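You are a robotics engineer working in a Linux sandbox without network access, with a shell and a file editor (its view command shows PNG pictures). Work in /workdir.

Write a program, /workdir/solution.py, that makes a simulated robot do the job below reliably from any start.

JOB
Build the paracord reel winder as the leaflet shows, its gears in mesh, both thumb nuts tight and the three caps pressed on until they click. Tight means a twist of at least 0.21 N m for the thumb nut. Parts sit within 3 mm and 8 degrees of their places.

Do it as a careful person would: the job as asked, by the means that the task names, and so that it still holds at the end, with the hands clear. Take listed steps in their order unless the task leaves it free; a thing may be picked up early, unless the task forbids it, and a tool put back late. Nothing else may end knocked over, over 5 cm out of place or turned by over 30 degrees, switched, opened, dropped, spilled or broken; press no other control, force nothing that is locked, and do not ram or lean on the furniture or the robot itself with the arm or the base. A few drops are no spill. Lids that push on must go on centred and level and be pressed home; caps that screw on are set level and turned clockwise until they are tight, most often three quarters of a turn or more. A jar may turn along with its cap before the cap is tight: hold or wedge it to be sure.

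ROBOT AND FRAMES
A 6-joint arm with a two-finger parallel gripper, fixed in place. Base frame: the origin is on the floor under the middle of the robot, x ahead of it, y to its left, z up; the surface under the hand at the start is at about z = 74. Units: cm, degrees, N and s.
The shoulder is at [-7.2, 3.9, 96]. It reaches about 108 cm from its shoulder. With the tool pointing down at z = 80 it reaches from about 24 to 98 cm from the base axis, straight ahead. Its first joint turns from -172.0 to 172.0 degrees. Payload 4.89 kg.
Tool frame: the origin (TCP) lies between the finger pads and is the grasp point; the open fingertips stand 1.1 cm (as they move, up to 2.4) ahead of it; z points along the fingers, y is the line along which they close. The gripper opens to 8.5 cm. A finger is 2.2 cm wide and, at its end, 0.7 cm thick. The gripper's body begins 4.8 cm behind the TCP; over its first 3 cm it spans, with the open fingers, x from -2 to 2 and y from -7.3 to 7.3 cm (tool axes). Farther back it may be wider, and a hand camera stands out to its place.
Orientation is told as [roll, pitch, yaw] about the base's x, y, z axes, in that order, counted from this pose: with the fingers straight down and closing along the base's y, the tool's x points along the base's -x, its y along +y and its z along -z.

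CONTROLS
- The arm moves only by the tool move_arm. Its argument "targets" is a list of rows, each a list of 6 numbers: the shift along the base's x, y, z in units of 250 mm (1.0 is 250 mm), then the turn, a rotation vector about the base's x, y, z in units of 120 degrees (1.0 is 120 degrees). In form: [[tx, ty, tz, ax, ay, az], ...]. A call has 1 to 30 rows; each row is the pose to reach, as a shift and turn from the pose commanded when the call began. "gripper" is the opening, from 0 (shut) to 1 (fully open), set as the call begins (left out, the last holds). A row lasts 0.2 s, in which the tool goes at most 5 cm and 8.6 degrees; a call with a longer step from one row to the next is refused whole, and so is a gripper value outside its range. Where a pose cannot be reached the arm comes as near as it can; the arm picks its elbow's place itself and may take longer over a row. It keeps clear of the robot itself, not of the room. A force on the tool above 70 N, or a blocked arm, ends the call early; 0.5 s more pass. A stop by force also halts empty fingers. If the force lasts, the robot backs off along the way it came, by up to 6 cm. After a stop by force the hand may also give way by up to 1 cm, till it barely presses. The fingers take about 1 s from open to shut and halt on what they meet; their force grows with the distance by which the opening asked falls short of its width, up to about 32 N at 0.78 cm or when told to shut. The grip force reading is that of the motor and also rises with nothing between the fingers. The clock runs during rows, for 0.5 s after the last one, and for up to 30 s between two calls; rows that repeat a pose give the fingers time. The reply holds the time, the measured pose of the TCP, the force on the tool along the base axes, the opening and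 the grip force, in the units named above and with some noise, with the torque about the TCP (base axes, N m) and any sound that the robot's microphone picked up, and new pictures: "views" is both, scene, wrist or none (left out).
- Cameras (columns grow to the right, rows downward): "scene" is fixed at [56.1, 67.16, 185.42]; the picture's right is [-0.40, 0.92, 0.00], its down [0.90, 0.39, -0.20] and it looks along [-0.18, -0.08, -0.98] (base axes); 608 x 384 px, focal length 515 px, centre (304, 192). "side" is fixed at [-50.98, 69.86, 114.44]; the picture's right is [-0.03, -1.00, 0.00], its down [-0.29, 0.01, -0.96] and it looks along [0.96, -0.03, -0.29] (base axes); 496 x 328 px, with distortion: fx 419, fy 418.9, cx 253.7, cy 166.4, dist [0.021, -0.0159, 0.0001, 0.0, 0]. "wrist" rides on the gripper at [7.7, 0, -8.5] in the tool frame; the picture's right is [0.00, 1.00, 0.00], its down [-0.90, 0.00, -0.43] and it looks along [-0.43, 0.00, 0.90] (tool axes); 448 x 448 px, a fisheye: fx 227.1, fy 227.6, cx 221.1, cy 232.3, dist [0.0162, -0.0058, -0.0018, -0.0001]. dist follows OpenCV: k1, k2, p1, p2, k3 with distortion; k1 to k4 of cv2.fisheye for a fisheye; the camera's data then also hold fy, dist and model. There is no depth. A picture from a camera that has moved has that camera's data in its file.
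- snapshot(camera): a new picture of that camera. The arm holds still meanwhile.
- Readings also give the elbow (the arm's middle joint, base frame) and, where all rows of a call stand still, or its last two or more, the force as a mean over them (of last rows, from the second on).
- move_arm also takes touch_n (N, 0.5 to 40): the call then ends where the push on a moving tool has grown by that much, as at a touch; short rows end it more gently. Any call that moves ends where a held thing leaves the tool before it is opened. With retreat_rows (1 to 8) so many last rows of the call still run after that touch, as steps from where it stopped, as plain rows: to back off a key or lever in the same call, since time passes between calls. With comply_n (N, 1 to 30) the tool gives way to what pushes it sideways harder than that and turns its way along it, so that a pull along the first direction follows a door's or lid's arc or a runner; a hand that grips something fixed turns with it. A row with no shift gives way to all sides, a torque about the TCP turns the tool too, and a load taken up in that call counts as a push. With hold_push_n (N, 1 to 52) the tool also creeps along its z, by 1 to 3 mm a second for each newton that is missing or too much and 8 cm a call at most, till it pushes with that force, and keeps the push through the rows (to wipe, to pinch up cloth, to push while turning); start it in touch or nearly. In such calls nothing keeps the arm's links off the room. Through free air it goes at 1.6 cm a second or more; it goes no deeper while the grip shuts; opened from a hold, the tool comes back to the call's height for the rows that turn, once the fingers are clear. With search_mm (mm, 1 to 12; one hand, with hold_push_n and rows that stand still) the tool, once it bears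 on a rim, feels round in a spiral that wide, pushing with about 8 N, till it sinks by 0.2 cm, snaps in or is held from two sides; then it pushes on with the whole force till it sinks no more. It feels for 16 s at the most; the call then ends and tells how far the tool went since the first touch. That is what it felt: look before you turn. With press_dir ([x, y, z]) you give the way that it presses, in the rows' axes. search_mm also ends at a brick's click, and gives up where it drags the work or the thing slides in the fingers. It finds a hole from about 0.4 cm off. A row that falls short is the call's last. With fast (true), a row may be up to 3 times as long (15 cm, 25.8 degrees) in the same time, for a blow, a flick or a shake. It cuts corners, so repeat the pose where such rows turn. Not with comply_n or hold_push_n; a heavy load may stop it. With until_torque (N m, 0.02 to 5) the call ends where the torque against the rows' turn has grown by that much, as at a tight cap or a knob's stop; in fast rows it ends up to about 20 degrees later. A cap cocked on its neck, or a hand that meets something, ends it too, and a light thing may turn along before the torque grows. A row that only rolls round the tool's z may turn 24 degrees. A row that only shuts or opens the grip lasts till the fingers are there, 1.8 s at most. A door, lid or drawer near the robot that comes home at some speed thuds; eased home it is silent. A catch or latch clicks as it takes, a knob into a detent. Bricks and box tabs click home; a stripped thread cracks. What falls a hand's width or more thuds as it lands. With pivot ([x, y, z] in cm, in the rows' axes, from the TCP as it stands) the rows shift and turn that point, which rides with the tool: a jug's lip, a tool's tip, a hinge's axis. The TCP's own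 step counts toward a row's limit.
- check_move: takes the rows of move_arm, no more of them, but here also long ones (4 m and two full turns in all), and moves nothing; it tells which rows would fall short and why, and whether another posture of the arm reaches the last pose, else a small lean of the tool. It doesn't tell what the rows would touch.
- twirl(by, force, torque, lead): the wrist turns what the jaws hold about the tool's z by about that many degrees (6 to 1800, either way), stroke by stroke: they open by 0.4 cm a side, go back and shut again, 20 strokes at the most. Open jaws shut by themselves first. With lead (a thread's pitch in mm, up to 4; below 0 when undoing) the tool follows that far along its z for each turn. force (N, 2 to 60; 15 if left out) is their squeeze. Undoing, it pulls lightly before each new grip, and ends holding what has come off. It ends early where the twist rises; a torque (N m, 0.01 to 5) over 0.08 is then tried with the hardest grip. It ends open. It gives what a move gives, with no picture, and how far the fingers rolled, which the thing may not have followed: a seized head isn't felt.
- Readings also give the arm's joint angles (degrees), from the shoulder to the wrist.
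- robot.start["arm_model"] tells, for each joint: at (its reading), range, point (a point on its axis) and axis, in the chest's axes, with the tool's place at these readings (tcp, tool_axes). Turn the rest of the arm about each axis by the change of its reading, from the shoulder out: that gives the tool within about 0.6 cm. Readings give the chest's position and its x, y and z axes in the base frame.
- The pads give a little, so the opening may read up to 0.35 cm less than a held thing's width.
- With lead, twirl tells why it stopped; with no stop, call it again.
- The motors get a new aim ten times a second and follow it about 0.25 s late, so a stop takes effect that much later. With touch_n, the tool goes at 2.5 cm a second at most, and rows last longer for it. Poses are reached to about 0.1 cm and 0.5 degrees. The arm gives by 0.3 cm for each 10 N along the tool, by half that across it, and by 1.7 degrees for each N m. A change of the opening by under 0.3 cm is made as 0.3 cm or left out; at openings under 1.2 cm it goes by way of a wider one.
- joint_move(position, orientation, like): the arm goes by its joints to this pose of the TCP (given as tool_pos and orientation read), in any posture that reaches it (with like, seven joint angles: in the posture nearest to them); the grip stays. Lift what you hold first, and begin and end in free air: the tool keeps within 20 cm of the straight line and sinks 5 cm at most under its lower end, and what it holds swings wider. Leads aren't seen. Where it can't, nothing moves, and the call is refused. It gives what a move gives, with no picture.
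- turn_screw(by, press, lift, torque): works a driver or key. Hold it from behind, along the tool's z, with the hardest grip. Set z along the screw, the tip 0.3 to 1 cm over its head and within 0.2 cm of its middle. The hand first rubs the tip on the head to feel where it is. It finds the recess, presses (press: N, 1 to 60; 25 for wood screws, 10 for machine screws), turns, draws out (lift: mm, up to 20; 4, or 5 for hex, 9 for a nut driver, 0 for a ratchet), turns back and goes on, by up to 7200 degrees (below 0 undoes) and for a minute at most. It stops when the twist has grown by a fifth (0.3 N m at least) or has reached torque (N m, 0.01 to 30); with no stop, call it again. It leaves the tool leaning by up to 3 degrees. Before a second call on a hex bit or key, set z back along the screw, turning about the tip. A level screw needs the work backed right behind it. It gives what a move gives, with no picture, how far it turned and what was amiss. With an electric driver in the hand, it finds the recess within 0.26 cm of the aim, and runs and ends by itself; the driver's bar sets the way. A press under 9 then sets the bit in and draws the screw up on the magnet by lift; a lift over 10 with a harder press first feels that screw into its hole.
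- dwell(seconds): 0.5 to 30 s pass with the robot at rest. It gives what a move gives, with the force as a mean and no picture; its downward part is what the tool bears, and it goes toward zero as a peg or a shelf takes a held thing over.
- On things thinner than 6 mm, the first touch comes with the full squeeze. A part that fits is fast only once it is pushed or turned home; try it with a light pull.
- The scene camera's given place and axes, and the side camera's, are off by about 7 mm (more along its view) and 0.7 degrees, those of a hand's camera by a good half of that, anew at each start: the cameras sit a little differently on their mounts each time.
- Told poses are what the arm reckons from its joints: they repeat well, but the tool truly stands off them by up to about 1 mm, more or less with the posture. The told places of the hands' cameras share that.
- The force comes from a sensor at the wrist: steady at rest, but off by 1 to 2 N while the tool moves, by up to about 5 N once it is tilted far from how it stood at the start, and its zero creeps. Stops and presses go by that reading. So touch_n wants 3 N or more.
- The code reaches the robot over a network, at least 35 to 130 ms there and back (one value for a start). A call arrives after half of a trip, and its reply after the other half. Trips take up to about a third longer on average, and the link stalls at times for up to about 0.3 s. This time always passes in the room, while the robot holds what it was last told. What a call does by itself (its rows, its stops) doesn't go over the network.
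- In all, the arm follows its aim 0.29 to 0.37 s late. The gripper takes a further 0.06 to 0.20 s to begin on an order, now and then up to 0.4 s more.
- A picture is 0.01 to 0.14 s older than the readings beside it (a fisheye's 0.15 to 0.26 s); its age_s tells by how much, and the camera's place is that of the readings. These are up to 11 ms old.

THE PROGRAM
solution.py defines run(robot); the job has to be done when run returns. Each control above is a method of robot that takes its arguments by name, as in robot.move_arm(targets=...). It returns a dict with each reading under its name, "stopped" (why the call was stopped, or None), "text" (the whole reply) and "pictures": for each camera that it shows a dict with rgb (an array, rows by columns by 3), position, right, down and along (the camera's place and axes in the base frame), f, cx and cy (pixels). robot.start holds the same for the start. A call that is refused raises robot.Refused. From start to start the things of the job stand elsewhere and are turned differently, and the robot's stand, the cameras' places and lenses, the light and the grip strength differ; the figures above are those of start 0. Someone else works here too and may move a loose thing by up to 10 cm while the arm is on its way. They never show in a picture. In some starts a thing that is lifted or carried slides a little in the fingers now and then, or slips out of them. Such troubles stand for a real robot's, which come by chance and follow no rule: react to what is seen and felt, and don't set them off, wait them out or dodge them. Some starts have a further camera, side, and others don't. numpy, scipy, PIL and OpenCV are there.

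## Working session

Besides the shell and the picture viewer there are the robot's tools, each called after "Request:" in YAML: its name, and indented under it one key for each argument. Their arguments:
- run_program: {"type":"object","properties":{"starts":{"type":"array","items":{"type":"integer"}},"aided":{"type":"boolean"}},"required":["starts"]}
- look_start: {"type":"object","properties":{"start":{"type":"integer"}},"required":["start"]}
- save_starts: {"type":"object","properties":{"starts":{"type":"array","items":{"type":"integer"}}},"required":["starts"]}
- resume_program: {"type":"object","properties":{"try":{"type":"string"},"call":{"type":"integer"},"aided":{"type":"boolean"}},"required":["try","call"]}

Start 0 reads:
time_s: 0.0
tool_pos: [9.67, 60.37, 111.31]
orientation: [0.0, 0.0, 0.0]
force: [0.0, 0.0, 0.0]
wrist_torque: [0.0, 0.0, 0.0]
grip_width: 8.53
grip_force: 0.1
joint angles: [73.7, 13.4, 0.0, 79.3, 92.6, 90.0, 73.8]
elbow: [8.1, 9.6, 137.29]
chest position: [0.0, 0.01, 96.01]
chest axes: [[1.0, -0.0002, 0.0], [0.0002, 1.0, 0.0], [0.0, 0.0, 1.0]]
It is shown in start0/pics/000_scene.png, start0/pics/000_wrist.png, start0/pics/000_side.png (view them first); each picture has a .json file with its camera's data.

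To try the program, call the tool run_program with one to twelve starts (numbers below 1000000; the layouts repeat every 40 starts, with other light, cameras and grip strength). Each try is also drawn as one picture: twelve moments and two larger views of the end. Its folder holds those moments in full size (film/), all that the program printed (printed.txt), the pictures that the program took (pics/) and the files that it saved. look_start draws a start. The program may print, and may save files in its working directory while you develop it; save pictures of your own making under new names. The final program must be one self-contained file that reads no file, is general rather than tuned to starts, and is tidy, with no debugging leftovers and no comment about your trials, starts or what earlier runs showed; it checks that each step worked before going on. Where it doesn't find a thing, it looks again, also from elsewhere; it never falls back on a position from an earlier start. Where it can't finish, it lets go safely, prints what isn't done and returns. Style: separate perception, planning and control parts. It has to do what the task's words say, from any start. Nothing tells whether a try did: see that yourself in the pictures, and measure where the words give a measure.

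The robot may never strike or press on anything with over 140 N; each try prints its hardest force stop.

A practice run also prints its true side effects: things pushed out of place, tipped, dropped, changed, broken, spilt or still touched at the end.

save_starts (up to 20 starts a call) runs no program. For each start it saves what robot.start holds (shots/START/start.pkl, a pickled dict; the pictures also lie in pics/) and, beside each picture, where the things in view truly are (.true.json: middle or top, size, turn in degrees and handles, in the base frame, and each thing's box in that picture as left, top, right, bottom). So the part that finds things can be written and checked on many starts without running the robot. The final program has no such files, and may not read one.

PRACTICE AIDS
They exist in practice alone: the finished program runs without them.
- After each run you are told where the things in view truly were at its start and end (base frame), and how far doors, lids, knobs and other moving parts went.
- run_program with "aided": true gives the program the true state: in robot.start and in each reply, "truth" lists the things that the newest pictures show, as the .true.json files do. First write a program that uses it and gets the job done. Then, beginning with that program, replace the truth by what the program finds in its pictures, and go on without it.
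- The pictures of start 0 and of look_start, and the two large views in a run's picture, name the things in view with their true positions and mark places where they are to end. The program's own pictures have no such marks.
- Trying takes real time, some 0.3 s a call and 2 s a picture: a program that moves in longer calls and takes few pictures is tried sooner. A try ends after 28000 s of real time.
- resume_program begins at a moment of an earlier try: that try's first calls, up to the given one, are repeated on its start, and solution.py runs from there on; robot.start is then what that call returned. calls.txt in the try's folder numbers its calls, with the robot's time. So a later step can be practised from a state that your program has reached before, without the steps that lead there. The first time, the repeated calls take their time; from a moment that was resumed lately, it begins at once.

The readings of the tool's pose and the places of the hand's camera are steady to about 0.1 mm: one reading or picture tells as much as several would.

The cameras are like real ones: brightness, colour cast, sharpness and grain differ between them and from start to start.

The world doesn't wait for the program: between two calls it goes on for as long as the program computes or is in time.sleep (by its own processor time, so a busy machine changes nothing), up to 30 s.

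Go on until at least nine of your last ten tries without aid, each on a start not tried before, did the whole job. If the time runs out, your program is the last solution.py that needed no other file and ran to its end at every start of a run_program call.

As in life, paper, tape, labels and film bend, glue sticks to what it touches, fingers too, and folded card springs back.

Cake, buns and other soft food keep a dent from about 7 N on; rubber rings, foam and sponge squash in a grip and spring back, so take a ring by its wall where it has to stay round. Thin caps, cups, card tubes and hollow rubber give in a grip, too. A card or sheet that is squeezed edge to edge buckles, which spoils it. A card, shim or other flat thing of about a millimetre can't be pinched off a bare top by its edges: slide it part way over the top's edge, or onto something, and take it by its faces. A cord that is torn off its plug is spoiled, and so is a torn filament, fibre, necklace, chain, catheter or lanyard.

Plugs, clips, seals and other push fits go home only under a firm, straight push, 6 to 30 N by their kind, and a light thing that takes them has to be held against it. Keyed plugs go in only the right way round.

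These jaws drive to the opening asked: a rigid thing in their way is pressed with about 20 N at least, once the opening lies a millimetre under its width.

```bash
cd /workdir; ls -laR . | head -50; nproc; free -g; python3 -c "import cv2, numpy, scipy; print(cv2.__version__, numpy.__version__, scipy.__version__)"; for f in start0/pics/*.json; do echo $f; cat $f; echo; done
```

```text
.:
total 16
drwxr-xr-x  4 agent agent 4096 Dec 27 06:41 .
drwxr-xr-x 22 root  root  4096 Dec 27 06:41 ..
drwxr-xr-x  2 agent agent 4096 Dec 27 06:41 pics
drwxr-xr-x  3 agent agent 4096 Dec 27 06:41 start0

./pics:
total 8
drwxr-xr-x 2 agent agent 4096 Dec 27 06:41 .
drwxr-xr-x 4 agent agent 4096 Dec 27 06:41 ..

./start0:
total 12
drwxr-xr-x 3 agent agent 4096 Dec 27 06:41 .
drwxr-xr-x 4 agent agent 4096 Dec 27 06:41 ..
drwxr-xr-x 2 agent agent 4096 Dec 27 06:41 pics

./start0/pics:
total 824
drwxr-xr-x 2 agent agent   4096 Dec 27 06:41 .
drwxr-xr-x 3 agent agent   4096 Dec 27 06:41 ..
-rw-r--r-- 1 agent agent    194 Jan  1  1970 000_scene.json
-rw-r--r-- 1 agent agent 340959 Jan  1  1970 000_scene.png
-rw-r--r-- 1 agent agent    271 Jan  1  1970 000_side.json
-rw-r--r-- 1 agent agent 219709 Jan  1  1970 000_side.png
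-rw-r--r-- 1 agent agent    271 Jan  1  1970 000_wrist.json
-rw-r--r-- 1 agent agent 254125 Jan  1  1970 000_wrist.png
2
               total        used        free      shared  buff/cache   available
Mem:               3           0           3           0           0           3
Swap:              0           0           0
4.12.0 2.3.5 1.16.1
start0/pics/000_scene.json
{"position": [56.1, 67.16, 185.42], "right": [-0.4012, 0.916, 0.0], "down": [0.8978, 0.3932, -0.1985], "along": [-0.1819, -0.0796, -0.9801], "f": 515.0, "cx": 304.0, "cy": 192.0, "age_s": 0.057}
start0/pics/000_side.json
{"position": [-50.98, 69.86, 114.44], "right": [-0.0308, -0.9995, 0.0], "down": [-0.294, 0.0091, -0.9558], "along": [0.9553, -0.0294, -0.2941], "f": 419.0, "cx": 253.7, "cy": 166.4, "fy": 418.9, "dist": [0.021, -0.0159, 0.0001, 0.0, 0], "model": "radial", "age_s": 0.038}
start0/pics/000_wrist.json
{"position": [1.98, 60.37, 119.72], "right": [0.001, 1.0, -0.0007], "down": [0.9029, -0.0006, 0.4298], "along": [0.4298, -0.0011, -0.9029], "f": 227.1, "cx": 221.1, "cy": 232.3, "fy": 227.6, "dist": [0.0162, -0.0058, -0.0018, -0.0001], "model": "fisheye", "age_s": 0.201}
```

View /workdir/start0/pics/000_scene.png

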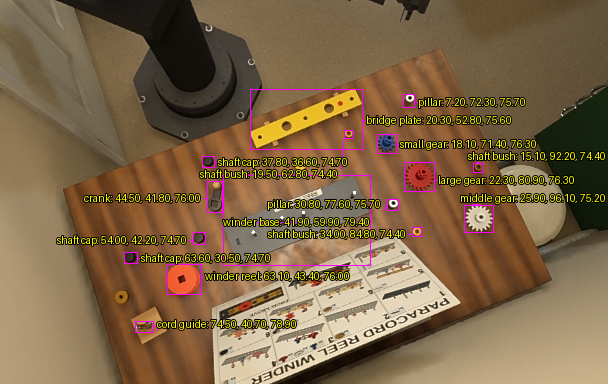

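View /workdir/start0/pics/000_wrist.png

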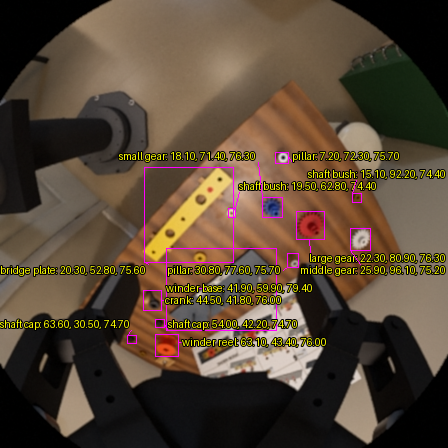

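View /workdir/start0/pics/000_side.png

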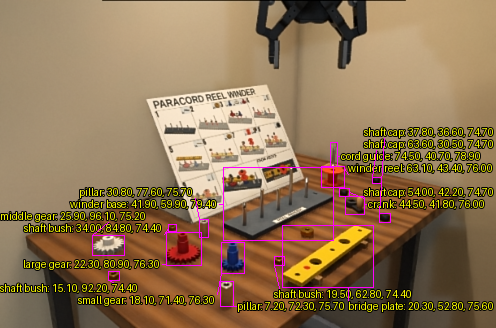

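Request:
save_starts:
  starts: [0,1,2,3,4,5,6,7,8,9,10,11,12,13,14,15,16,17,18,19]

```text
shots/0: start.pkl, pics/000_scene.true.json, pics/000_wrist.true.json, pics/000_side.true.json
shots/1: start.pkl, pics/000_scene.true.json, pics/000_wrist.true.json, pics/000_side.true.json
shots/2: start.pkl, pics/000_scene.true.json, pics/000_wrist.true.json, pics/000_side.true.json
shots/3: start.pkl, pics/000_scene.true.json, pics/000_wrist.true.json, pics/000_side.true.json
shots/4: start.pkl, pics/000_scene.true.json, pics/000_wrist.true.json, pics/000_side.true.json
shots/5: start.pkl, pics/000_scene.true.json, pics/000_wrist.true.json, pics/000_side.true.json
shots/6: start.pkl, pics/000_scene.true.json, pics/000_wrist.true.json, pics/000_side.true.json
shots/7: start.pkl, pics/000_scene.true.json, pics/000_wrist.true.json, pics/000_side.true.json
shots/8: start.pkl, pics/000_scene.true.json, pics/000_wrist.true.json, pics/000_side.true.json
shots/9: start.pkl, pics/000_scene.true.json, pics/000_wrist.true.json, pics/000_side.true.json
shots/10: start.pkl, pics/000_scene.true.json, pics/000_wrist.true.json, pics/000_side.true.json
shots/11: start.pkl, pics/000_scene.true.json, pics/000_wrist.true.json, pics/000_side.true.json
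shots/12: start.pkl, pics/000_scene.true.json, pics/000_wrist.true.json, pics/000_side.true.json
shots/13: start.pkl, pics/000_scene.true.json, pics/000_wrist.true.json, pics/000_side.true.json
shots/14: start.pkl, pics/000_scene.true.json, pics/000_wrist.true.json, pics/000_side.true.json
shots/15: start.pkl, pics/000_scene.true.json, pics/000_wrist.true.json, pics/000_side.true.json
shots/16: start.pkl, pics/000_scene.true.json, pics/000_wrist.true.json, pics/000_side.true.json
shots/17: start.pkl, pics/000_scene.true.json, pics/000_wrist.true.json, pics/000_side.true.json
shots/18: start.pkl, pics/000_scene.true.json, pics/000_wrist.true.json, pics/000_side.true.json
shots/19: start.pkl, pics/000_scene.true.json, pics/000_wrist.true.json, pics/000_side.true.json
```

```bash
cd /workdir; ls -R shots/0; cat shots/0/pics/000_scene.true.json; python3 -c "
import pickle
d=pickle.load(open('shots/0/start.pkl','rb'))
for k,v in d.items():
    if k!='pictures': print(k,v)
for k,v in d['pictures'].items():
    print(k,{a:(b if a!='rgb' else b.shape) for a,b in v.items()})
"; pip list 2>/dev/null
```

```text
shots/0:
pics
start.pkl

shots/0/pics:
000_scene.json
000_scene.png
000_scene.true.json
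000_side.json
000_side.png
000_side.true.json
000_wrist.json
000_wrist.png
000_wrist.true.json
{"time_s": 0.0, "things": [{"name": "winder base", "centre": [41.9, 59.9, 79.4], "size": [30.5, 9.0, 10.9], "yaw": -45.0, "tilt": 0, "foot_top_z": [74.0, 84.9], "box": [223, 175, 370, 265]}, {"name": "shaft bush", "centre": [19.5, 62.8, 74.4], "size": [1.8, 1.8, 0.9], "yaw": -129.0, "tilt": 0, "foot_top_z": [74.0, 74.9], "box": [344, 130, 353, 138]}, {"name": "large gear", "centre": [22.3, 80.9, 76.3], "size": [6.5, 6.5, 4.7], "yaw": 123.0, "tilt": 0, "foot_top_z": [74.0, 78.7], "box": [404, 162, 434, 191]}, {"name": "shaft bush", "centre": [34.0, 84.8, 74.4], "size": [1.8, 1.8, 0.9], "yaw": 54.0, "tilt": 0, "foot_top_z": [74.0, 74.9], "box": [412, 227, 421, 236]}, {"name": "middle gear", "centre": [25.9, 96.1, 75.2], "size": [5.9, 5.9, 2.4], "yaw": -149.0, "tilt": 0, "foot_top_z": [74.0, 76.4], "box": [464, 205, 493, 232]}, {"name": "shaft bush", "centre": [15.1, 92.2, 74.4], "size": [1.8, 1.8, 0.9], "yaw": 92.0, "tilt": 0, "foot_top_z": [74.0, 74.9], "box": [473, 163, 483, 172]}, {"name": "small gear", "centre": [18.1, 71.4, 76.3], "size": [4.1, 4.1, 4.7], "yaw": 90.0, "tilt": 0, "foot_top_z": [74.0, 78.7], "box": [377, 134, 396, 153]}, {"name": "pillar", "centre": [7.2, 72.3, 75.7], "size": [1.8, 1.8, 3.4], "yaw": 28.0, "tilt": 0, "foot_top_z": [74.0, 77.4], "box": [403, 94, 414, 107]}, {"name": "pillar", "centre": [30.8, 77.6, 75.7], "size": [1.8, 1.8, 3.4], "yaw": -57.0, "tilt": 0, "foot_top_z": [74.0, 77.4], "box": [387, 199, 398, 210]}, {"name": "bridge plate", "centre": [20.3, 52.8, 75.6], "size": [25.6, 4.0, 0.8], "yaw": -43.0, "tilt": 0, "foot_top_z": [75.2, 76.0], "box": [250, 89, 362, 149]}, {"name": "crank", "centre": [44.5, 41.8, 76.0], "size": [6.2, 3.1, 4.0], "yaw":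 15.0, "tilt": 0, "foot_top_z": [74.0, 78.0], "box": [207, 181, 222, 212]}, {"name": "winder reel", "centre": [63.1, 43.4, 76.0], "size": [6.2, 6.2, 4.1], "yaw": 136.0, "tilt": 0, "foot_top_z": [74.0, 78.1], "box": [167, 264, 201, 294]}, {"name": "cord guide", "centre": [74.5, 40.7, 78.9], "size": [1.6, 1.9, 8.9], "yaw": -38.0, "tilt": 0, "foot_top_z": [74.5, 83.4], "box": [135, 321, 153, 332]}, {"name": "shaft cap", "centre": [54.0, 42.2, 74.7], "size": [2.4, 2.4, 1.4], "yaw": 172.0, "tilt": 0, "foot_top_z": [74.0, 75.4], "box": [193, 232, 205, 244]}, {"name": "shaft cap", "centre": [63.6, 30.5, 74.7], "size": [2.4, 2.4, 1.4], "yaw": 118.0, "tilt": 0, "foot_top_z": [74.0, 75.4], "box": [124, 252, 137, 263]}, {"name": "shaft cap", "centre": [37.8, 36.6, 74.7], "size": [2.4, 2.4, 1.4], "yaw": -146.0, "tilt": 0, "foot_top_z": [74.0, 75.4], "box": [202, 156, 214, 167]}]}stopped None
text time_s: 0.0
tool_pos: [9.67, 60.37, 111.31]
orientation: [0.0, 0.0, 0.0]
force: [0.0, 0.0, 0.0]
wrist_torque: [0.0, 0.0, 0.0]
grip_width: 8.53
grip_force: 0.1
joint angles: [73.7, 13.4, 0.0, 79.3, 92.6, 90.0, 73.8]
elbow: [8.1, 9.6, 137.29]
chest position: [0.0, 0.01, 96.01]
chest axes: [[1.0, -0.0002, 0.0], [0.0002, 1.0, 0.0], [0.0, 0.0, 1.0]]
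time_s 0.0
tool_pos [9.67, 60.37, 111.31]
orientation [0.0, 0.0, 0.0]
force [0.0, 0.0, 0.0]
wrist_torque [0.0, 0.0, 0.0]
grip_width 8.53
grip_force 0.1
joint angles [73.7, 13.4, 0.0, 79.3, 92.6, 90.0, 73.8]
elbow [8.1, 9.6, 137.29]
chest position [0.0, 0.01, 96.01]
chest axes [[1.0, -0.0002, 0.0], [0.0002, 1.0, 0.0], [0.0, 0.0, 1.0]]
arm_model {'at': [73.73, 13.37, 0.0, 79.3, 92.64, 90.0, 73.77], 'range': [[-170.0, 170.0], [-95.0, 112.0], [0.0, 0.0], [2.0, 164.0], [-66.0, 273.0], [-170.0, 170.0], [-175.0, 175.0]], 'point': [[6.0, 0.0, 0.0], [-7.25, 3.87, 0.0], [-7.25, 3.87, 0.0], [8.08, 9.63, 41.35], [19.05, 47.22, 39.52], [6.86, 50.78, 39.52], [9.66, 60.37, 29.52]], 'axis': [[0.0, 0.0, 1.0], [-0.96, 0.2801, 0.0], [0.0, 0.0, 0.0], [-0.96, 0.2801, 0.0], [0.96, -0.2801, 0.0], [-0.2801, -0.96, 0.0005], [-0.0001, -0.0005, -1.0]], 'slides': [False, False, False, False, False, False, False], 'tcp': [9.66, 60.36, 15.31], 'tool_axes': [[-1.0, 0.0006, 0.0001], [0.0006, 1.0, -0.0005], [-0.0001, -0.0005, -1.0]]}
scene {'position': array([ 56.1 ,  67.16, 185.42]), 'right': array([-0.4012,  0.916 ,  0.    ]), 'down': array([ 0.8978,  0.3932, -0.1985]), 'along': array([-0.1819, -0.0796, -0.9801]), 'f': 515.0, 'cx': 304.0, 'cy': 192.0, 'age_s': 0.057, 'rgb': (384, 608, 3)}
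wrist {'position': array([  1.98,  60.37, 119.72]), 'right': array([ 1.e-03,  1.e+00, -7.e-04]), 'down': array([ 9.029e-01, -6.000e-04,  4.298e-01]), 'along': array([ 0.4298, -0.0011, -0.9029]), 'f': 227.1, 'cx': 221.1, 'cy': 232.3, 'fy': 227.6, 'dist': array([ 0.0162, -0.0058, -0.0018, -0.0001]), 'model': 'fisheye', 'age_s': 0.201, 'rgb': (448, 448, 3)}
side {'position': array([-50.98,  69.86, 114.44]), 'right': array([-0.0308, -0.9995,  0.    ]), 'down': array([-0.294 ,  0.0091, -0.9558]), 'along': array([ 0.9553, -0.0294, -0.2941]), 'f': 419.0, 'cx': 253.7, 'cy': 166.4, 'fy': 418.9, 'dist': array([ 0.021 , -0.0159,  0.0001,  0.    ,  0.    ]), 'model': 'radial', 'age_s': 0.038, 'rgb': (328, 496, 3)}
```

Request:
save_starts:
  starts: [20,21,22,23,24,25,26,27,28,29,30,31,32,33,34,35,36,37,38,39]

```text
shots/20: start.pkl, pics/000_scene.true.json, pics/000_wrist.true.json, pics/000_side.true.json
shots/21: start.pkl, pics/000_scene.true.json, pics/000_wrist.true.json, pics/000_side.true.json
shots/22: start.pkl, pics/000_scene.true.json, pics/000_wrist.true.json, pics/000_side.true.json
shots/23: start.pkl, pics/000_scene.true.json, pics/000_wrist.true.json, pics/000_side.true.json
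shots/24: start.pkl, pics/000_scene.true.json, pics/000_wrist.true.json, pics/000_side.true.json
shots/25: start.pkl, pics/000_scene.true.json, pics/000_wrist.true.json, pics/000_side.true.json
shots/26: start.pkl, pics/000_scene.true.json, pics/000_wrist.true.json, pics/000_side.true.json
shots/27: start.pkl, pics/000_scene.true.json, pics/000_wrist.true.json, pics/000_side.true.json
shots/28: start.pkl, pics/000_scene.true.json, pics/000_wrist.true.json, pics/000_side.true.json
shots/29: start.pkl, pics/000_scene.true.json, pics/000_wrist.true.json, pics/000_side.true.json
shots/30: start.pkl, pics/000_scene.true.json, pics/000_wrist.true.json, pics/000_side.true.json
shots/31: start.pkl, pics/000_scene.true.json, pics/000_wrist.true.json, pics/000_side.true.json
shots/32: start.pkl, pics/000_scene.true.json, pics/000_wrist.true.json, pics/000_side.true.json
shots/33: start.pkl, pics/000_scene.true.json, pics/000_wrist.true.json, pics/000_side.true.json
shots/34: start.pkl, pics/000_scene.true.json, pics/000_wrist.true.json, pics/000_side.true.json
shots/35: start.pkl, pics/000_scene.true.json, pics/000_wrist.true.json, pics/000_side.true.json
shots/36: start.pkl, pics/000_scene.true.json, pics/000_wrist.true.json, pics/000_side.true.json
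shots/37: start.pkl, pics/000_scene.true.json, pics/000_wrist.true.json, pics/000_side.true.json
shots/38: start.pkl, pics/000_scene.true.json, pics/000_wrist.true.json, pics/000_side.true.json
shots/39: start.pkl, pics/000_scene.true.json, pics/000_wrist.true.json, pics/000_side.true.json
```

```bash
cd /workdir; mkdir -p tmp; cat > tmp/mont.py <<'E'
import sys,cv2,numpy as np
def mont(files,cols,scale=1.0,out='tmp/m.png',labels=None):
    ims=[]
    for i,f in enumerate(files):
        im=cv2.imread(f) if isinstance(f,str) else f
        if scale!=1: im=cv2.resize(im,None,fx=scale,fy=scale,interpolation=cv2.INTER_CUBIC if scale>1 else cv2.INTER_AREA)
        if labels: cv2.putText(im,str(labels[i]),(4,16),0,0.5,(0,255,255),1)
        ims.append(im)
    h=max(i.shape[0] for i in ims); w=max(i.shape[1] for i in ims)
    rows=(len(ims)+cols-1)//cols
    M=np.zeros((rows*h,cols*w,3),np.uint8)
    for i,im in enumerate(ims):
        r,c=divmod(i,cols); M[r*h:r*h+im.shape[0],c*w:c*w+im.shape[1]]=im
    cv2.imwrite(out,M)
E
python3 -c "
import sys; sys.path.insert(0,'tmp')
from mont import *
mont([f'shots/{i}/pics/000_scene.png' for i in range(12)],3,1,'tmp/m.png',list(range(12)))
mont([f'shots/{i}/pics/000_side.png' for i in range(12)],3,1,'tmp/m2.png',list(range(12)))
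mont([f'shots/0/pics/000_scene.png'],1,3,'tmp/m3.png')
"
```

```text
(no output)
```

View /workdir/tmp/m.png

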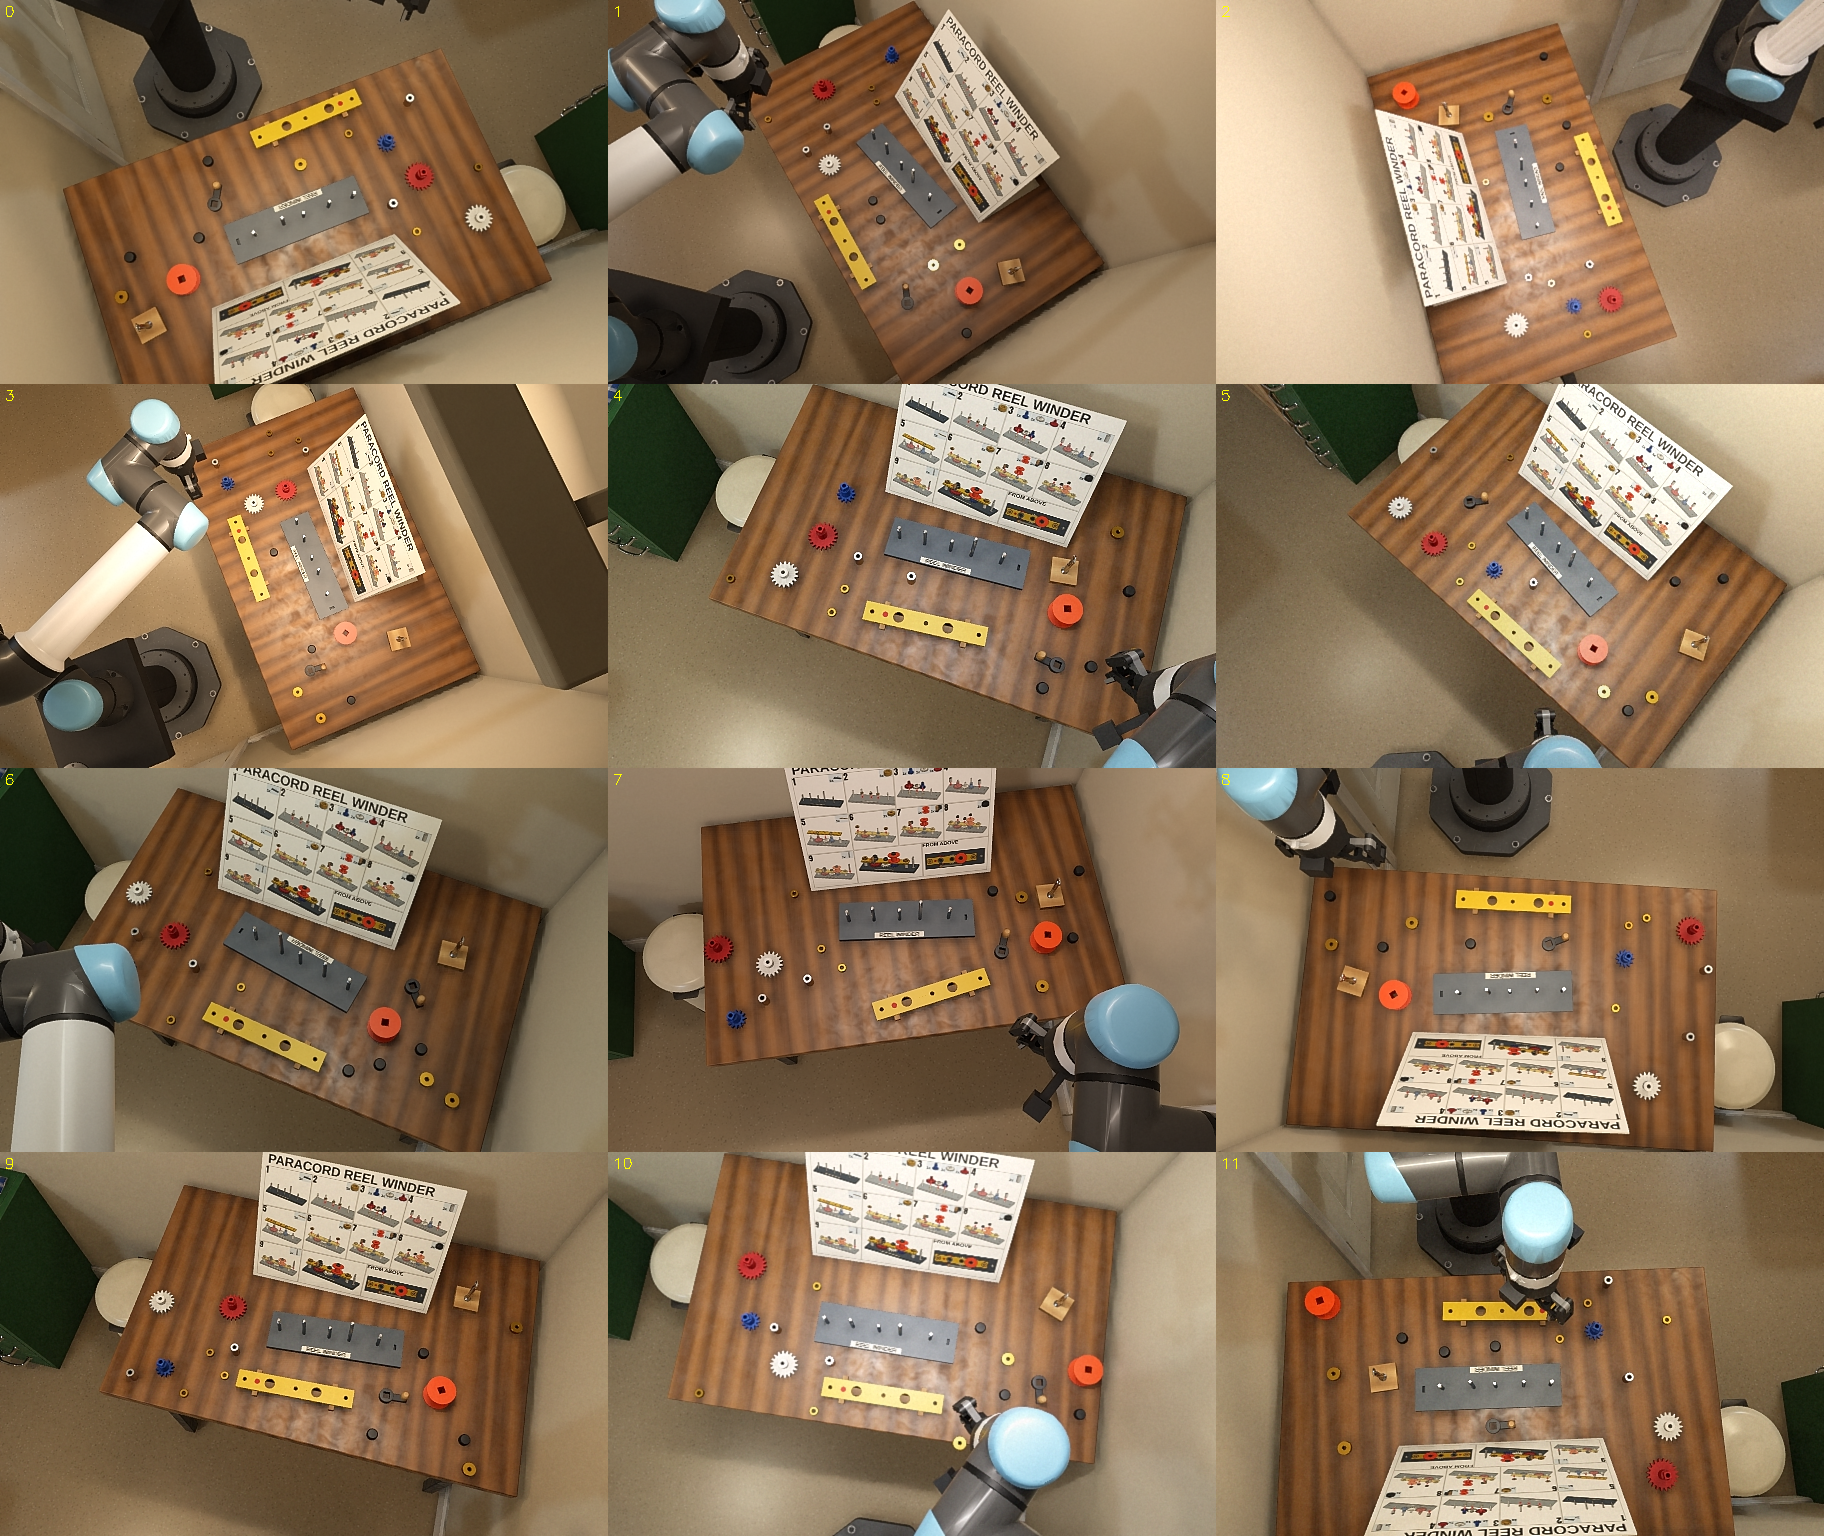

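View /workdir/tmp/m2.png

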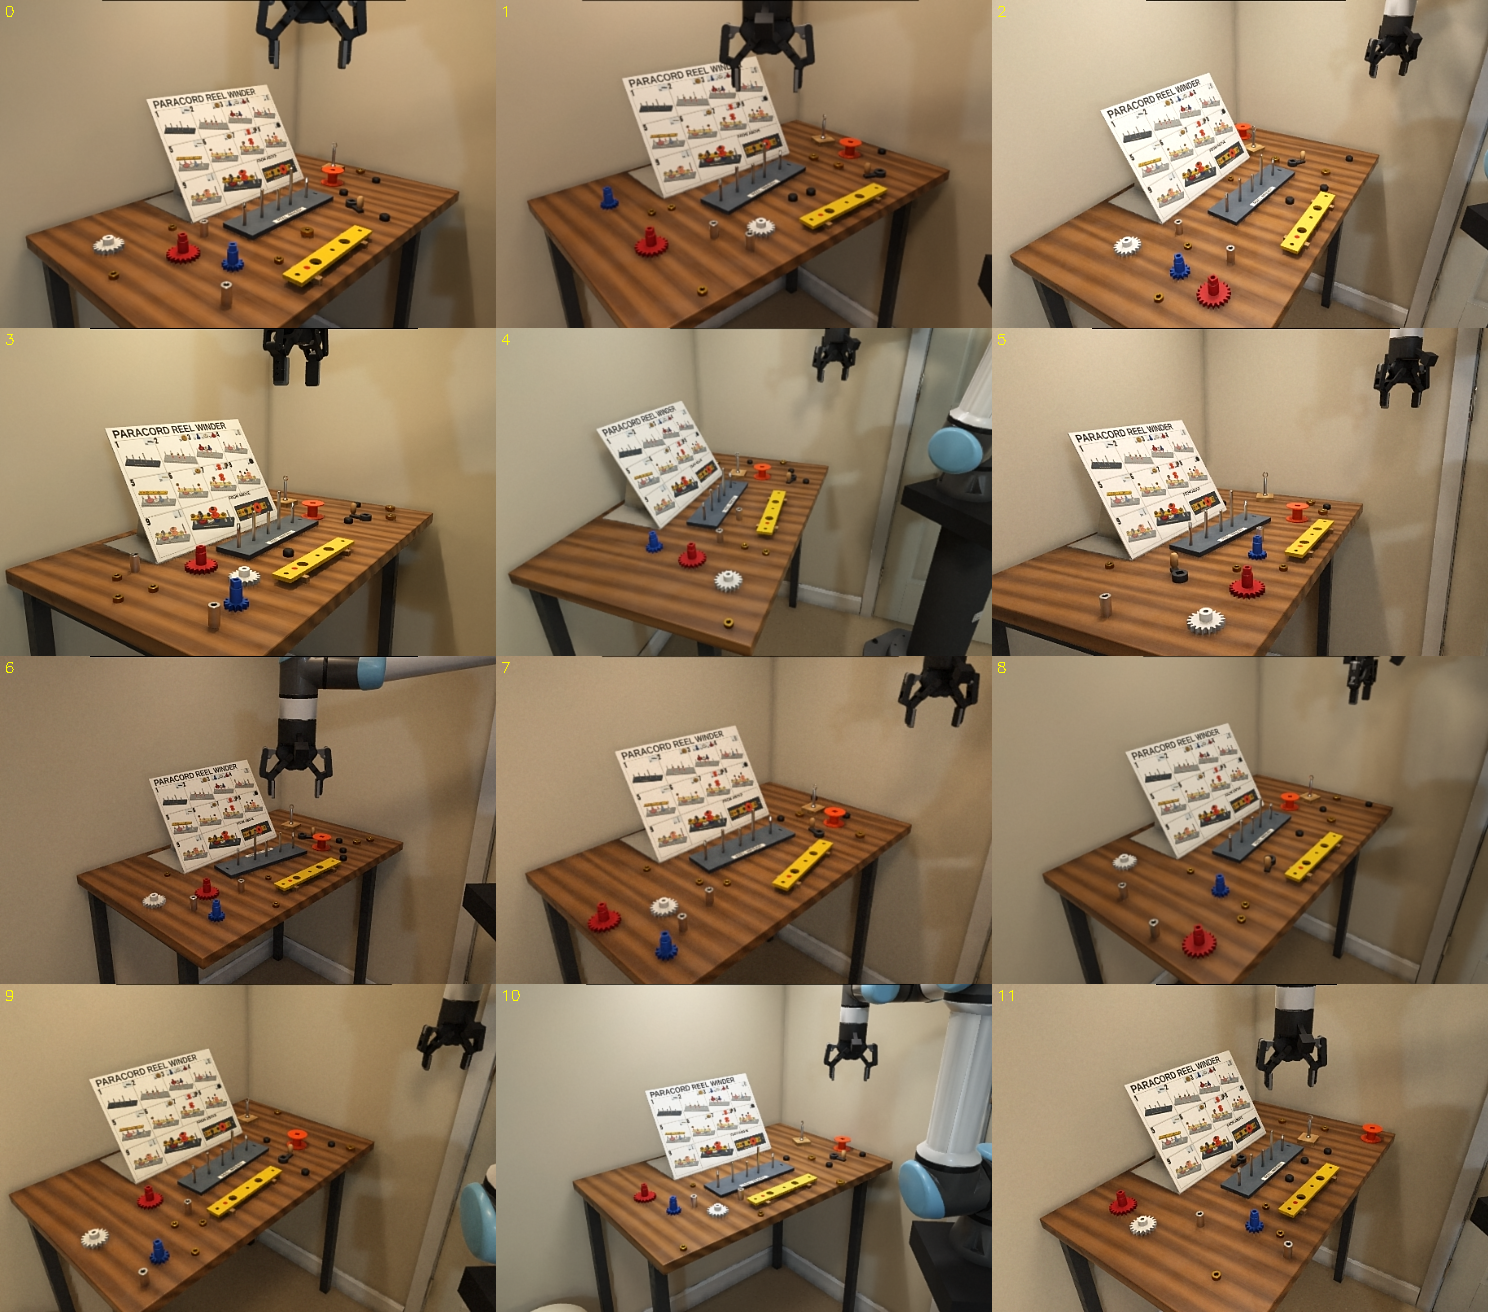

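View /workdir/tmp/m3.png

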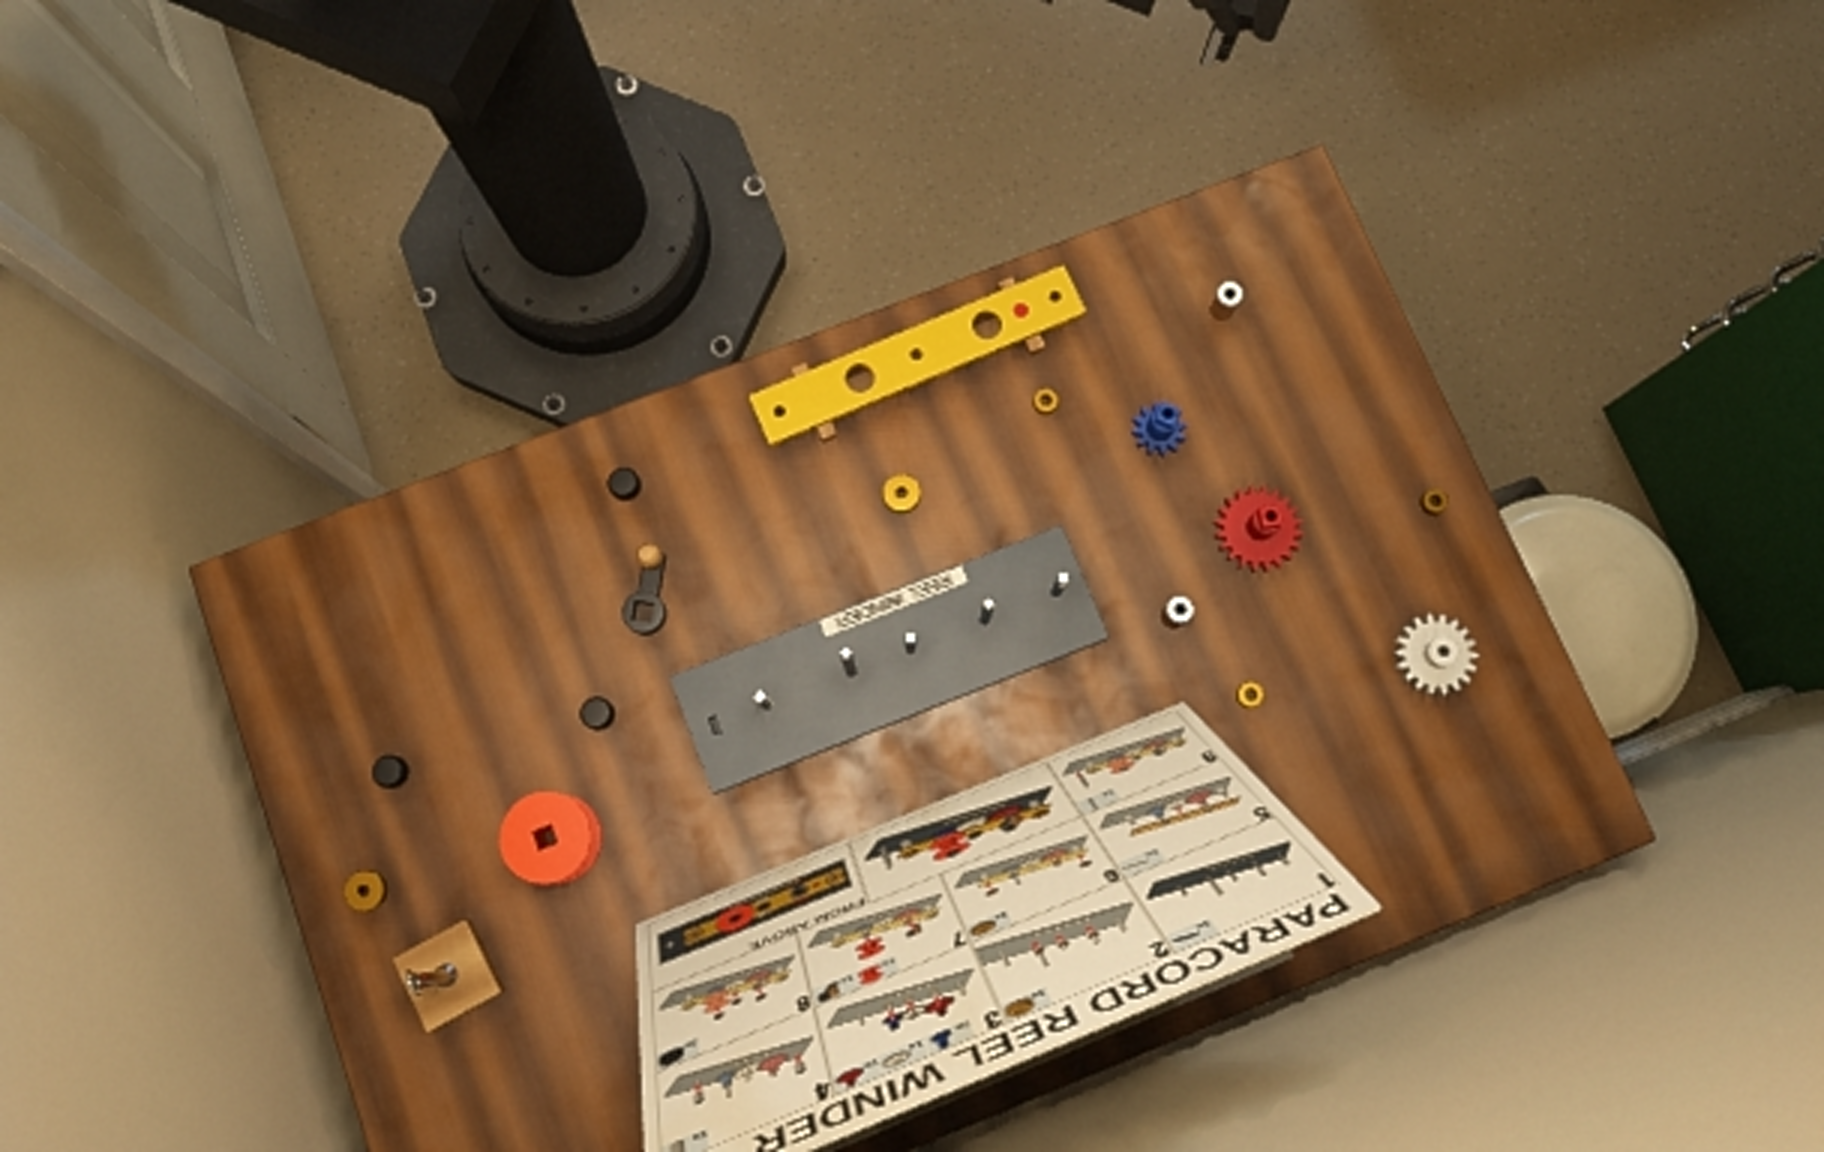

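```bash
cd /workdir; python3 -c "
import sys; sys.path.insert(0,'tmp')
from mont import *
mont([f'shots/{i}/pics/000_scene.png' for i in range(12,24)],3,1,'tmp/m.png',list(range(12,24)))
mont([f'shots/{i}/pics/000_scene.png' for i in range(24,40)],3,1,'tmp/m2.png',list(range(24,40)))
"
python3 - <<'E'
import json,pickle,numpy as np,collections
for i in range(40):
    T={}
    for c in ('scene','wrist','side'):
        try: t=json.load(open(f'/workdir/shots/{i}/pics/000_{c}.true.json'))
        except: continue
        for th in t['things']:
            T[(th['name'],tuple(th['centre']))]=th
    d=pickle.load(open(f'/workdir/shots/{i}/start.pkl','rb'))
    b=[t for t in T.values() if t['name']=='winder base'][0]
    print(i,b['centre'],b['size'],b['yaw'],d['tool_pos'],d['orientation'],d['chest position'],len(T),list(d['pictures']), d['pictures']['scene']['rgb'].shape,d['pictures']['wrist']['rgb'].shape)
    if i==0: print(collections.Counter(k[0] for k in T))
E
```

```text
0 [41.9, 59.9, 79.4] [30.5, 9.0, 10.9] -45.0 [9.67, 60.37, 111.31] [0.0, 0.0, 0.0] [0.0, 0.01, 96.01] 16 ['scene', 'wrist', 'side'] (384, 608, 3) (448, 448, 3)
Counter({'shaft bush': 3, 'shaft cap': 3, 'pillar': 2, 'winder base': 1, 'large gear': 1, 'middle gear': 1, 'small gear': 1, 'bridge plate': 1, 'crank': 1, 'winder reel': 1, 'cord guide': 1})
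1 [50.0, 53.9, 79.4] [30.5, 9.0, 10.9] -36.0 [21.24, 50.24, 107.2] [0.0, 0.0, 0.0] [0.01, 0.01, 96.0] 16 ['scene', 'wrist', 'side'] (384, 608, 3) (448, 448, 3)
2 [42.8, 56.9, 79.4] [30.5, 9.0, 10.9] -48.0 [50.38, 16.19, 103.23] [-0.1, 0.0, 0.1] [-0.01, 0.0, 96.0] 16 ['scene', 'wrist', 'side'] (384, 608, 3) (448, 448, 3)
3 [72.0, 12.8, 79.4] [30.5, 9.0, 10.9] -90.0 [51.36, 37.75, 109.78] [0.0, 0.0, 0.0] [-0.02, 0.02, 96.01] 16 ['scene', 'wrist', 'side'] (384, 608, 3) (448, 448, 3)
4 [39.8, 64.1, 79.4] [30.5, 9.0, 10.9] -41.0 [42.22, 23.71, 109.12] [0.0, -0.1, 0.0] [-0.02, 0.01, 95.99] 16 ['scene', 'wrist', 'side'] (384, 608, 3) (448, 448, 3)
5 [50.4, 66.9, 79.4] [30.5, 9.0, 10.9] -54.0 [41.36, 23.87, 105.86] [0.0, 0.0, 0.0] [0.01, 0.0, 96.0] 16 ['scene', 'wrist', 'side'] (384, 608, 3) (448, 448, 3)
6 [44.0, 63.5, 79.4] [30.5, 9.0, 10.9] 126.0 [4.77, 58.62, 107.15] [0.0, 0.0, 0.0] [-0.01, 0.01, 96.01] 16 ['scene', 'wrist', 'side'] (384, 608, 3) (448, 448, 3)
7 [49.6, 68.0, 79.4] [30.5, 9.0, 10.9] -51.0 [33.24, 29.9, 111.33] [0.1, 0.0, 0.1] [0.01, 0.01, 96.0] 16 ['scene', 'wrist', 'side'] (384, 608, 3) (448, 448, 3)
8 [78.0, 11.8, 79.4] [30.5, 9.0, 10.9] -85.0 [61.19, -12.98, 111.2] [0.0, 0.0, 0.0] [0.01, 0.02, 96.01] 16 ['scene', 'wrist', 'side'] (384, 608, 3) (448, 448, 3)
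9 [63.7, 58.1, 79.4] [30.5, 9.0, 10.9] -40.0 [55.92, 3.93, 105.99] [0.0, 0.0, 0.0] [0.0, -0.01, 96.0] 16 ['scene', 'wrist', 'side'] (384, 608, 3) (448, 448, 3)
10 [48.0, 54.8, 79.4] [30.5, 9.0, 10.9] -45.0 [46.99, 26.56, 108.17] [0.1, -0.1, 0.0] [0.0, -0.01, 96.0] 16 ['scene', 'wrist', 'side'] (384, 608, 3) (448, 448, 3)
11 [46.8, 54.4, 79.4] [30.5, 9.0, 10.9] -45.0 [32.91, 52.78, 103.9] [0.0, 0.0, 0.0] [0.02, -0.0, 96.0] 16 ['scene', 'wrist', 'side'] (384, 608, 3) (448, 448, 3)
12 [24.4, -51.9, 79.4] [30.5, 9.0, 10.9] 32.0 [41.52, -43.66, 106.19] [0.0, 0.0, 0.2] [-0.01, 0.0, 96.01] 16 ['scene', 'wrist', 'side'] (384, 608, 3) (448, 448, 3)
13 [48.4, 49.0, 79.4] [30.5, 9.0, 10.9] -49.0 [53.8, 24.24, 103.9] [0.0, 0.0, 0.0] [0.02, 0.0, 96.02] 16 ['scene', 'wrist', 'side'] (384, 608, 3) (448, 448, 3)
14 [63.3, 25.3, 79.4] [30.5, 9.0, 10.9] 134.0 [56.05, 0.72, 112.42] [0.0, 0.0, 0.0] [-0.0, -0.0, 95.98] 16 ['scene', 'wrist', 'side'] (384, 608, 3) (448, 448, 3)
15 [52.6, 51.3, 79.4] [30.5, 9.0, 10.9] -54.0 [58.23, 12.12, 104.22] [0.0, 0.0, -0.1] [-0.01, 0.02, 96.0] 16 ['scene', 'wrist', 'side'] (384, 608, 3) (448, 448, 3)
16 [48.1, 58.8, 79.4] [30.5, 9.0, 10.9] -41.0 [56.61, 27.37, 110.73] [-0.1, 0.0, 0.0] [-0.01, -0.0, 96.01] 16 ['scene', 'wrist', 'side'] (384, 608, 3) (448, 448, 3)
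17 [53.8, 58.9, 79.4] [30.5, 9.0, 10.9] -41.0 [28.77, 56.91, 105.6] [0.0, 0.0, 0.0] [-0.01, 0.0, 96.02] 16 ['scene', 'wrist', 'side'] (384, 608, 3) (448, 448, 3)
18 [74.9, 10.0, 79.4] [30.5, 9.0, 10.9] -86.0 [42.37, -22.66, 105.72] [0.0, 0.0, 0.0] [-0.02, 0.0, 95.99] 16 ['scene', 'wrist', 'side'] (384, 608, 3) (448, 448, 3)
19 [45.6, 62.2, 79.4] [30.5, 9.0, 10.9] -44.0 [37.44, 28.29, 111.01] [-0.1, 0.1, 0.1] [-0.0, 0.0, 95.99] 16 ['scene', 'wrist', 'side'] (384, 608, 3) (448, 448, 3)
20 [44.8, 52.1, 79.4] [30.5, 9.0, 10.9] -50.0 [13.19, 55.29, 106.47] [0.0, 0.0, 0.0] [0.0, -0.0, 96.0] 16 ['scene', 'wrist', 'side'] (384, 608, 3) (448, 448, 3)
21 [42.4, 52.9, 79.4] [30.5, 9.0, 10.9] -54.0 [4.86, 44.0, 103.78] [-0.1, 0.1, -0.1] [0.01, 0.0, 96.01] 16 ['scene', 'wrist', 'side'] (384, 608, 3) (448, 448, 3)
22 [53.1, 57.8, 79.4] [30.5, 9.0, 10.9] -51.0 [58.66, 19.54, 113.25] [0.0, 0.1, 0.0] [0.0, -0.01, 96.0] 16 ['scene', 'wrist', 'side'] (384, 608, 3) (448, 448, 3)
23 [58.6, 61.1, 79.4] [30.5, 9.0, 10.9] -42.0 [13.0, 41.85, 112.82] [0.0, 0.0, 0.0] [0.0, -0.02, 95.99] 16 ['scene', 'wrist', 'side'] (384, 608, 3) (448, 448, 3)
24 [48.9, 68.3, 79.4] [30.5, 9.0, 10.9] -47.0 [36.34, 27.59, 102.39] [0.0, 0.1, 0.0] [0.01, -0.0, 96.0] 16 ['scene', 'wrist', 'side'] (384, 608, 3) (448, 448, 3)
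25 [39.3, 64.1, 79.4] [30.5, 9.0, 10.9] -38.0 [-6.12, 57.98, 107.53] [0.0, 0.0, 0.0] [-0.0, 0.0, 96.0] 16 ['scene', 'wrist', 'side'] (384, 608, 3) (448, 448, 3)
26 [35.5, 64.0, 79.4] [30.5, 9.0, 10.9] -48.0 [40.88, 42.28, 111.45] [0.1, 0.0, 0.0] [0.01, 0.02, 95.98] 16 ['scene', 'wrist', 'side'] (384, 608, 3) (448, 448, 3)
27 [81.7, 4.6, 79.4] [30.5, 9.0, 10.9] -90.0 [44.06, 42.18, 106.86] [0.0, 0.0, 0.0] [-0.01, 0.02, 96.02] 16 ['scene', 'wrist', 'side'] (384, 608, 3) (448, 448, 3)
28 [74.8, 13.9, 79.4] [30.5, 9.0, 10.9] -88.0 [48.68, 38.94, 108.2] [0.0, 0.0, 0.0] [-0.02, -0.01, 96.0] 16 ['scene', 'wrist', 'side'] (384, 608, 3) (448, 448, 3)
29 [49.5, 57.8, 79.4] [30.5, 9.0, 10.9] -44.0 [16.1, 44.44, 111.54] [0.0, 0.0, 0.0] [0.0, -0.01, 96.01] 16 ['scene', 'wrist', 'side'] (384, 608, 3) (448, 448, 3)
30 [40.6, 56.1, 79.4] [30.5, 9.0, 10.9] -37.0 [13.63, 56.87, 103.81] [0.0, 0.0, 0.0] [0.01, 0.0, 95.99] 16 ['scene', 'wrist', 'side'] (384, 608, 3) (448, 448, 3)
31 [46.5, 52.8, 79.4] [30.5, 9.0, 10.9] -49.0 [-1.04, 51.02, 106.11] [0.0, 0.0, 0.0] [0.01, 0.01, 96.0] 16 ['scene', 'wrist', 'side'] (384, 608, 3) (448, 448, 3)
32 [51.1, 52.5, 79.4] [30.5, 9.0, 10.9] 140.0 [6.61, 49.41, 104.23] [0.0, 0.0, -0.2] [-0.0, -0.0, 95.99] 16 ['scene', 'wrist', 'side'] (384, 608, 3) (448, 448, 3)
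33 [70.4, 30.0, 79.4] [30.5, 9.0, 10.9] -85.0 [36.46, 26.65, 112.83] [0.0, 0.0, 0.0] [-0.01, -0.01, 96.01] 16 ['scene', 'wrist', 'side'] (384, 608, 3) (448, 448, 3)
34 [58.8, 60.1, 79.4] [30.5, 9.0, 10.9] -49.0 [19.34, 38.8, 110.99] [0.0, 0.0, 0.0] [-0.01, -0.0, 95.99] 16 ['scene', 'wrist', 'side'] (384, 608, 3) (448, 448, 3)
35 [53.1, 47.5, 79.4] [30.5, 9.0, 10.9] -44.0 [54.76, 11.72, 109.94] [0.0, 0.0, 0.0] [-0.0, 0.01, 95.99] 16 ['scene', 'wrist', 'side'] (384, 608, 3) (448, 448, 3)
36 [54.0, 48.5, 79.4] [30.5, 9.0, 10.9] -35.0 [42.01, 33.17, 108.03] [0.0, -0.1, 0.0] [-0.01, -0.01, 96.0] 16 ['scene', 'wrist', 'side'] (384, 608, 3) (448, 448, 3)
37 [60.2, 59.3, 79.4] [30.5, 9.0, 10.9] -48.0 [48.48, 39.5, 106.49] [0.0, 0.1, 0.0] [-0.02, 0.01, 96.01] 16 ['scene', 'wrist', 'side'] (384, 608, 3) (448, 448, 3)
38 [56.7, 61.1, 79.4] [30.5, 9.0, 10.9] -51.0 [34.09, 41.4, 104.8] [-0.1, 0.1, 0.1] [0.01, -0.0, 96.0] 16 ['scene', 'wrist', 'side'] (384, 608, 3) (448, 448, 3)
39 [50.1, 52.7, 79.4] [30.5, 9.0, 10.9] -45.0 [53.88, 15.38, 104.97] [0.2, 0.1, 0.0] [0.0, -0.01, 96.0] 16 ['scene', 'wrist', 'side'] (384, 608, 3) (448, 448, 3)
```

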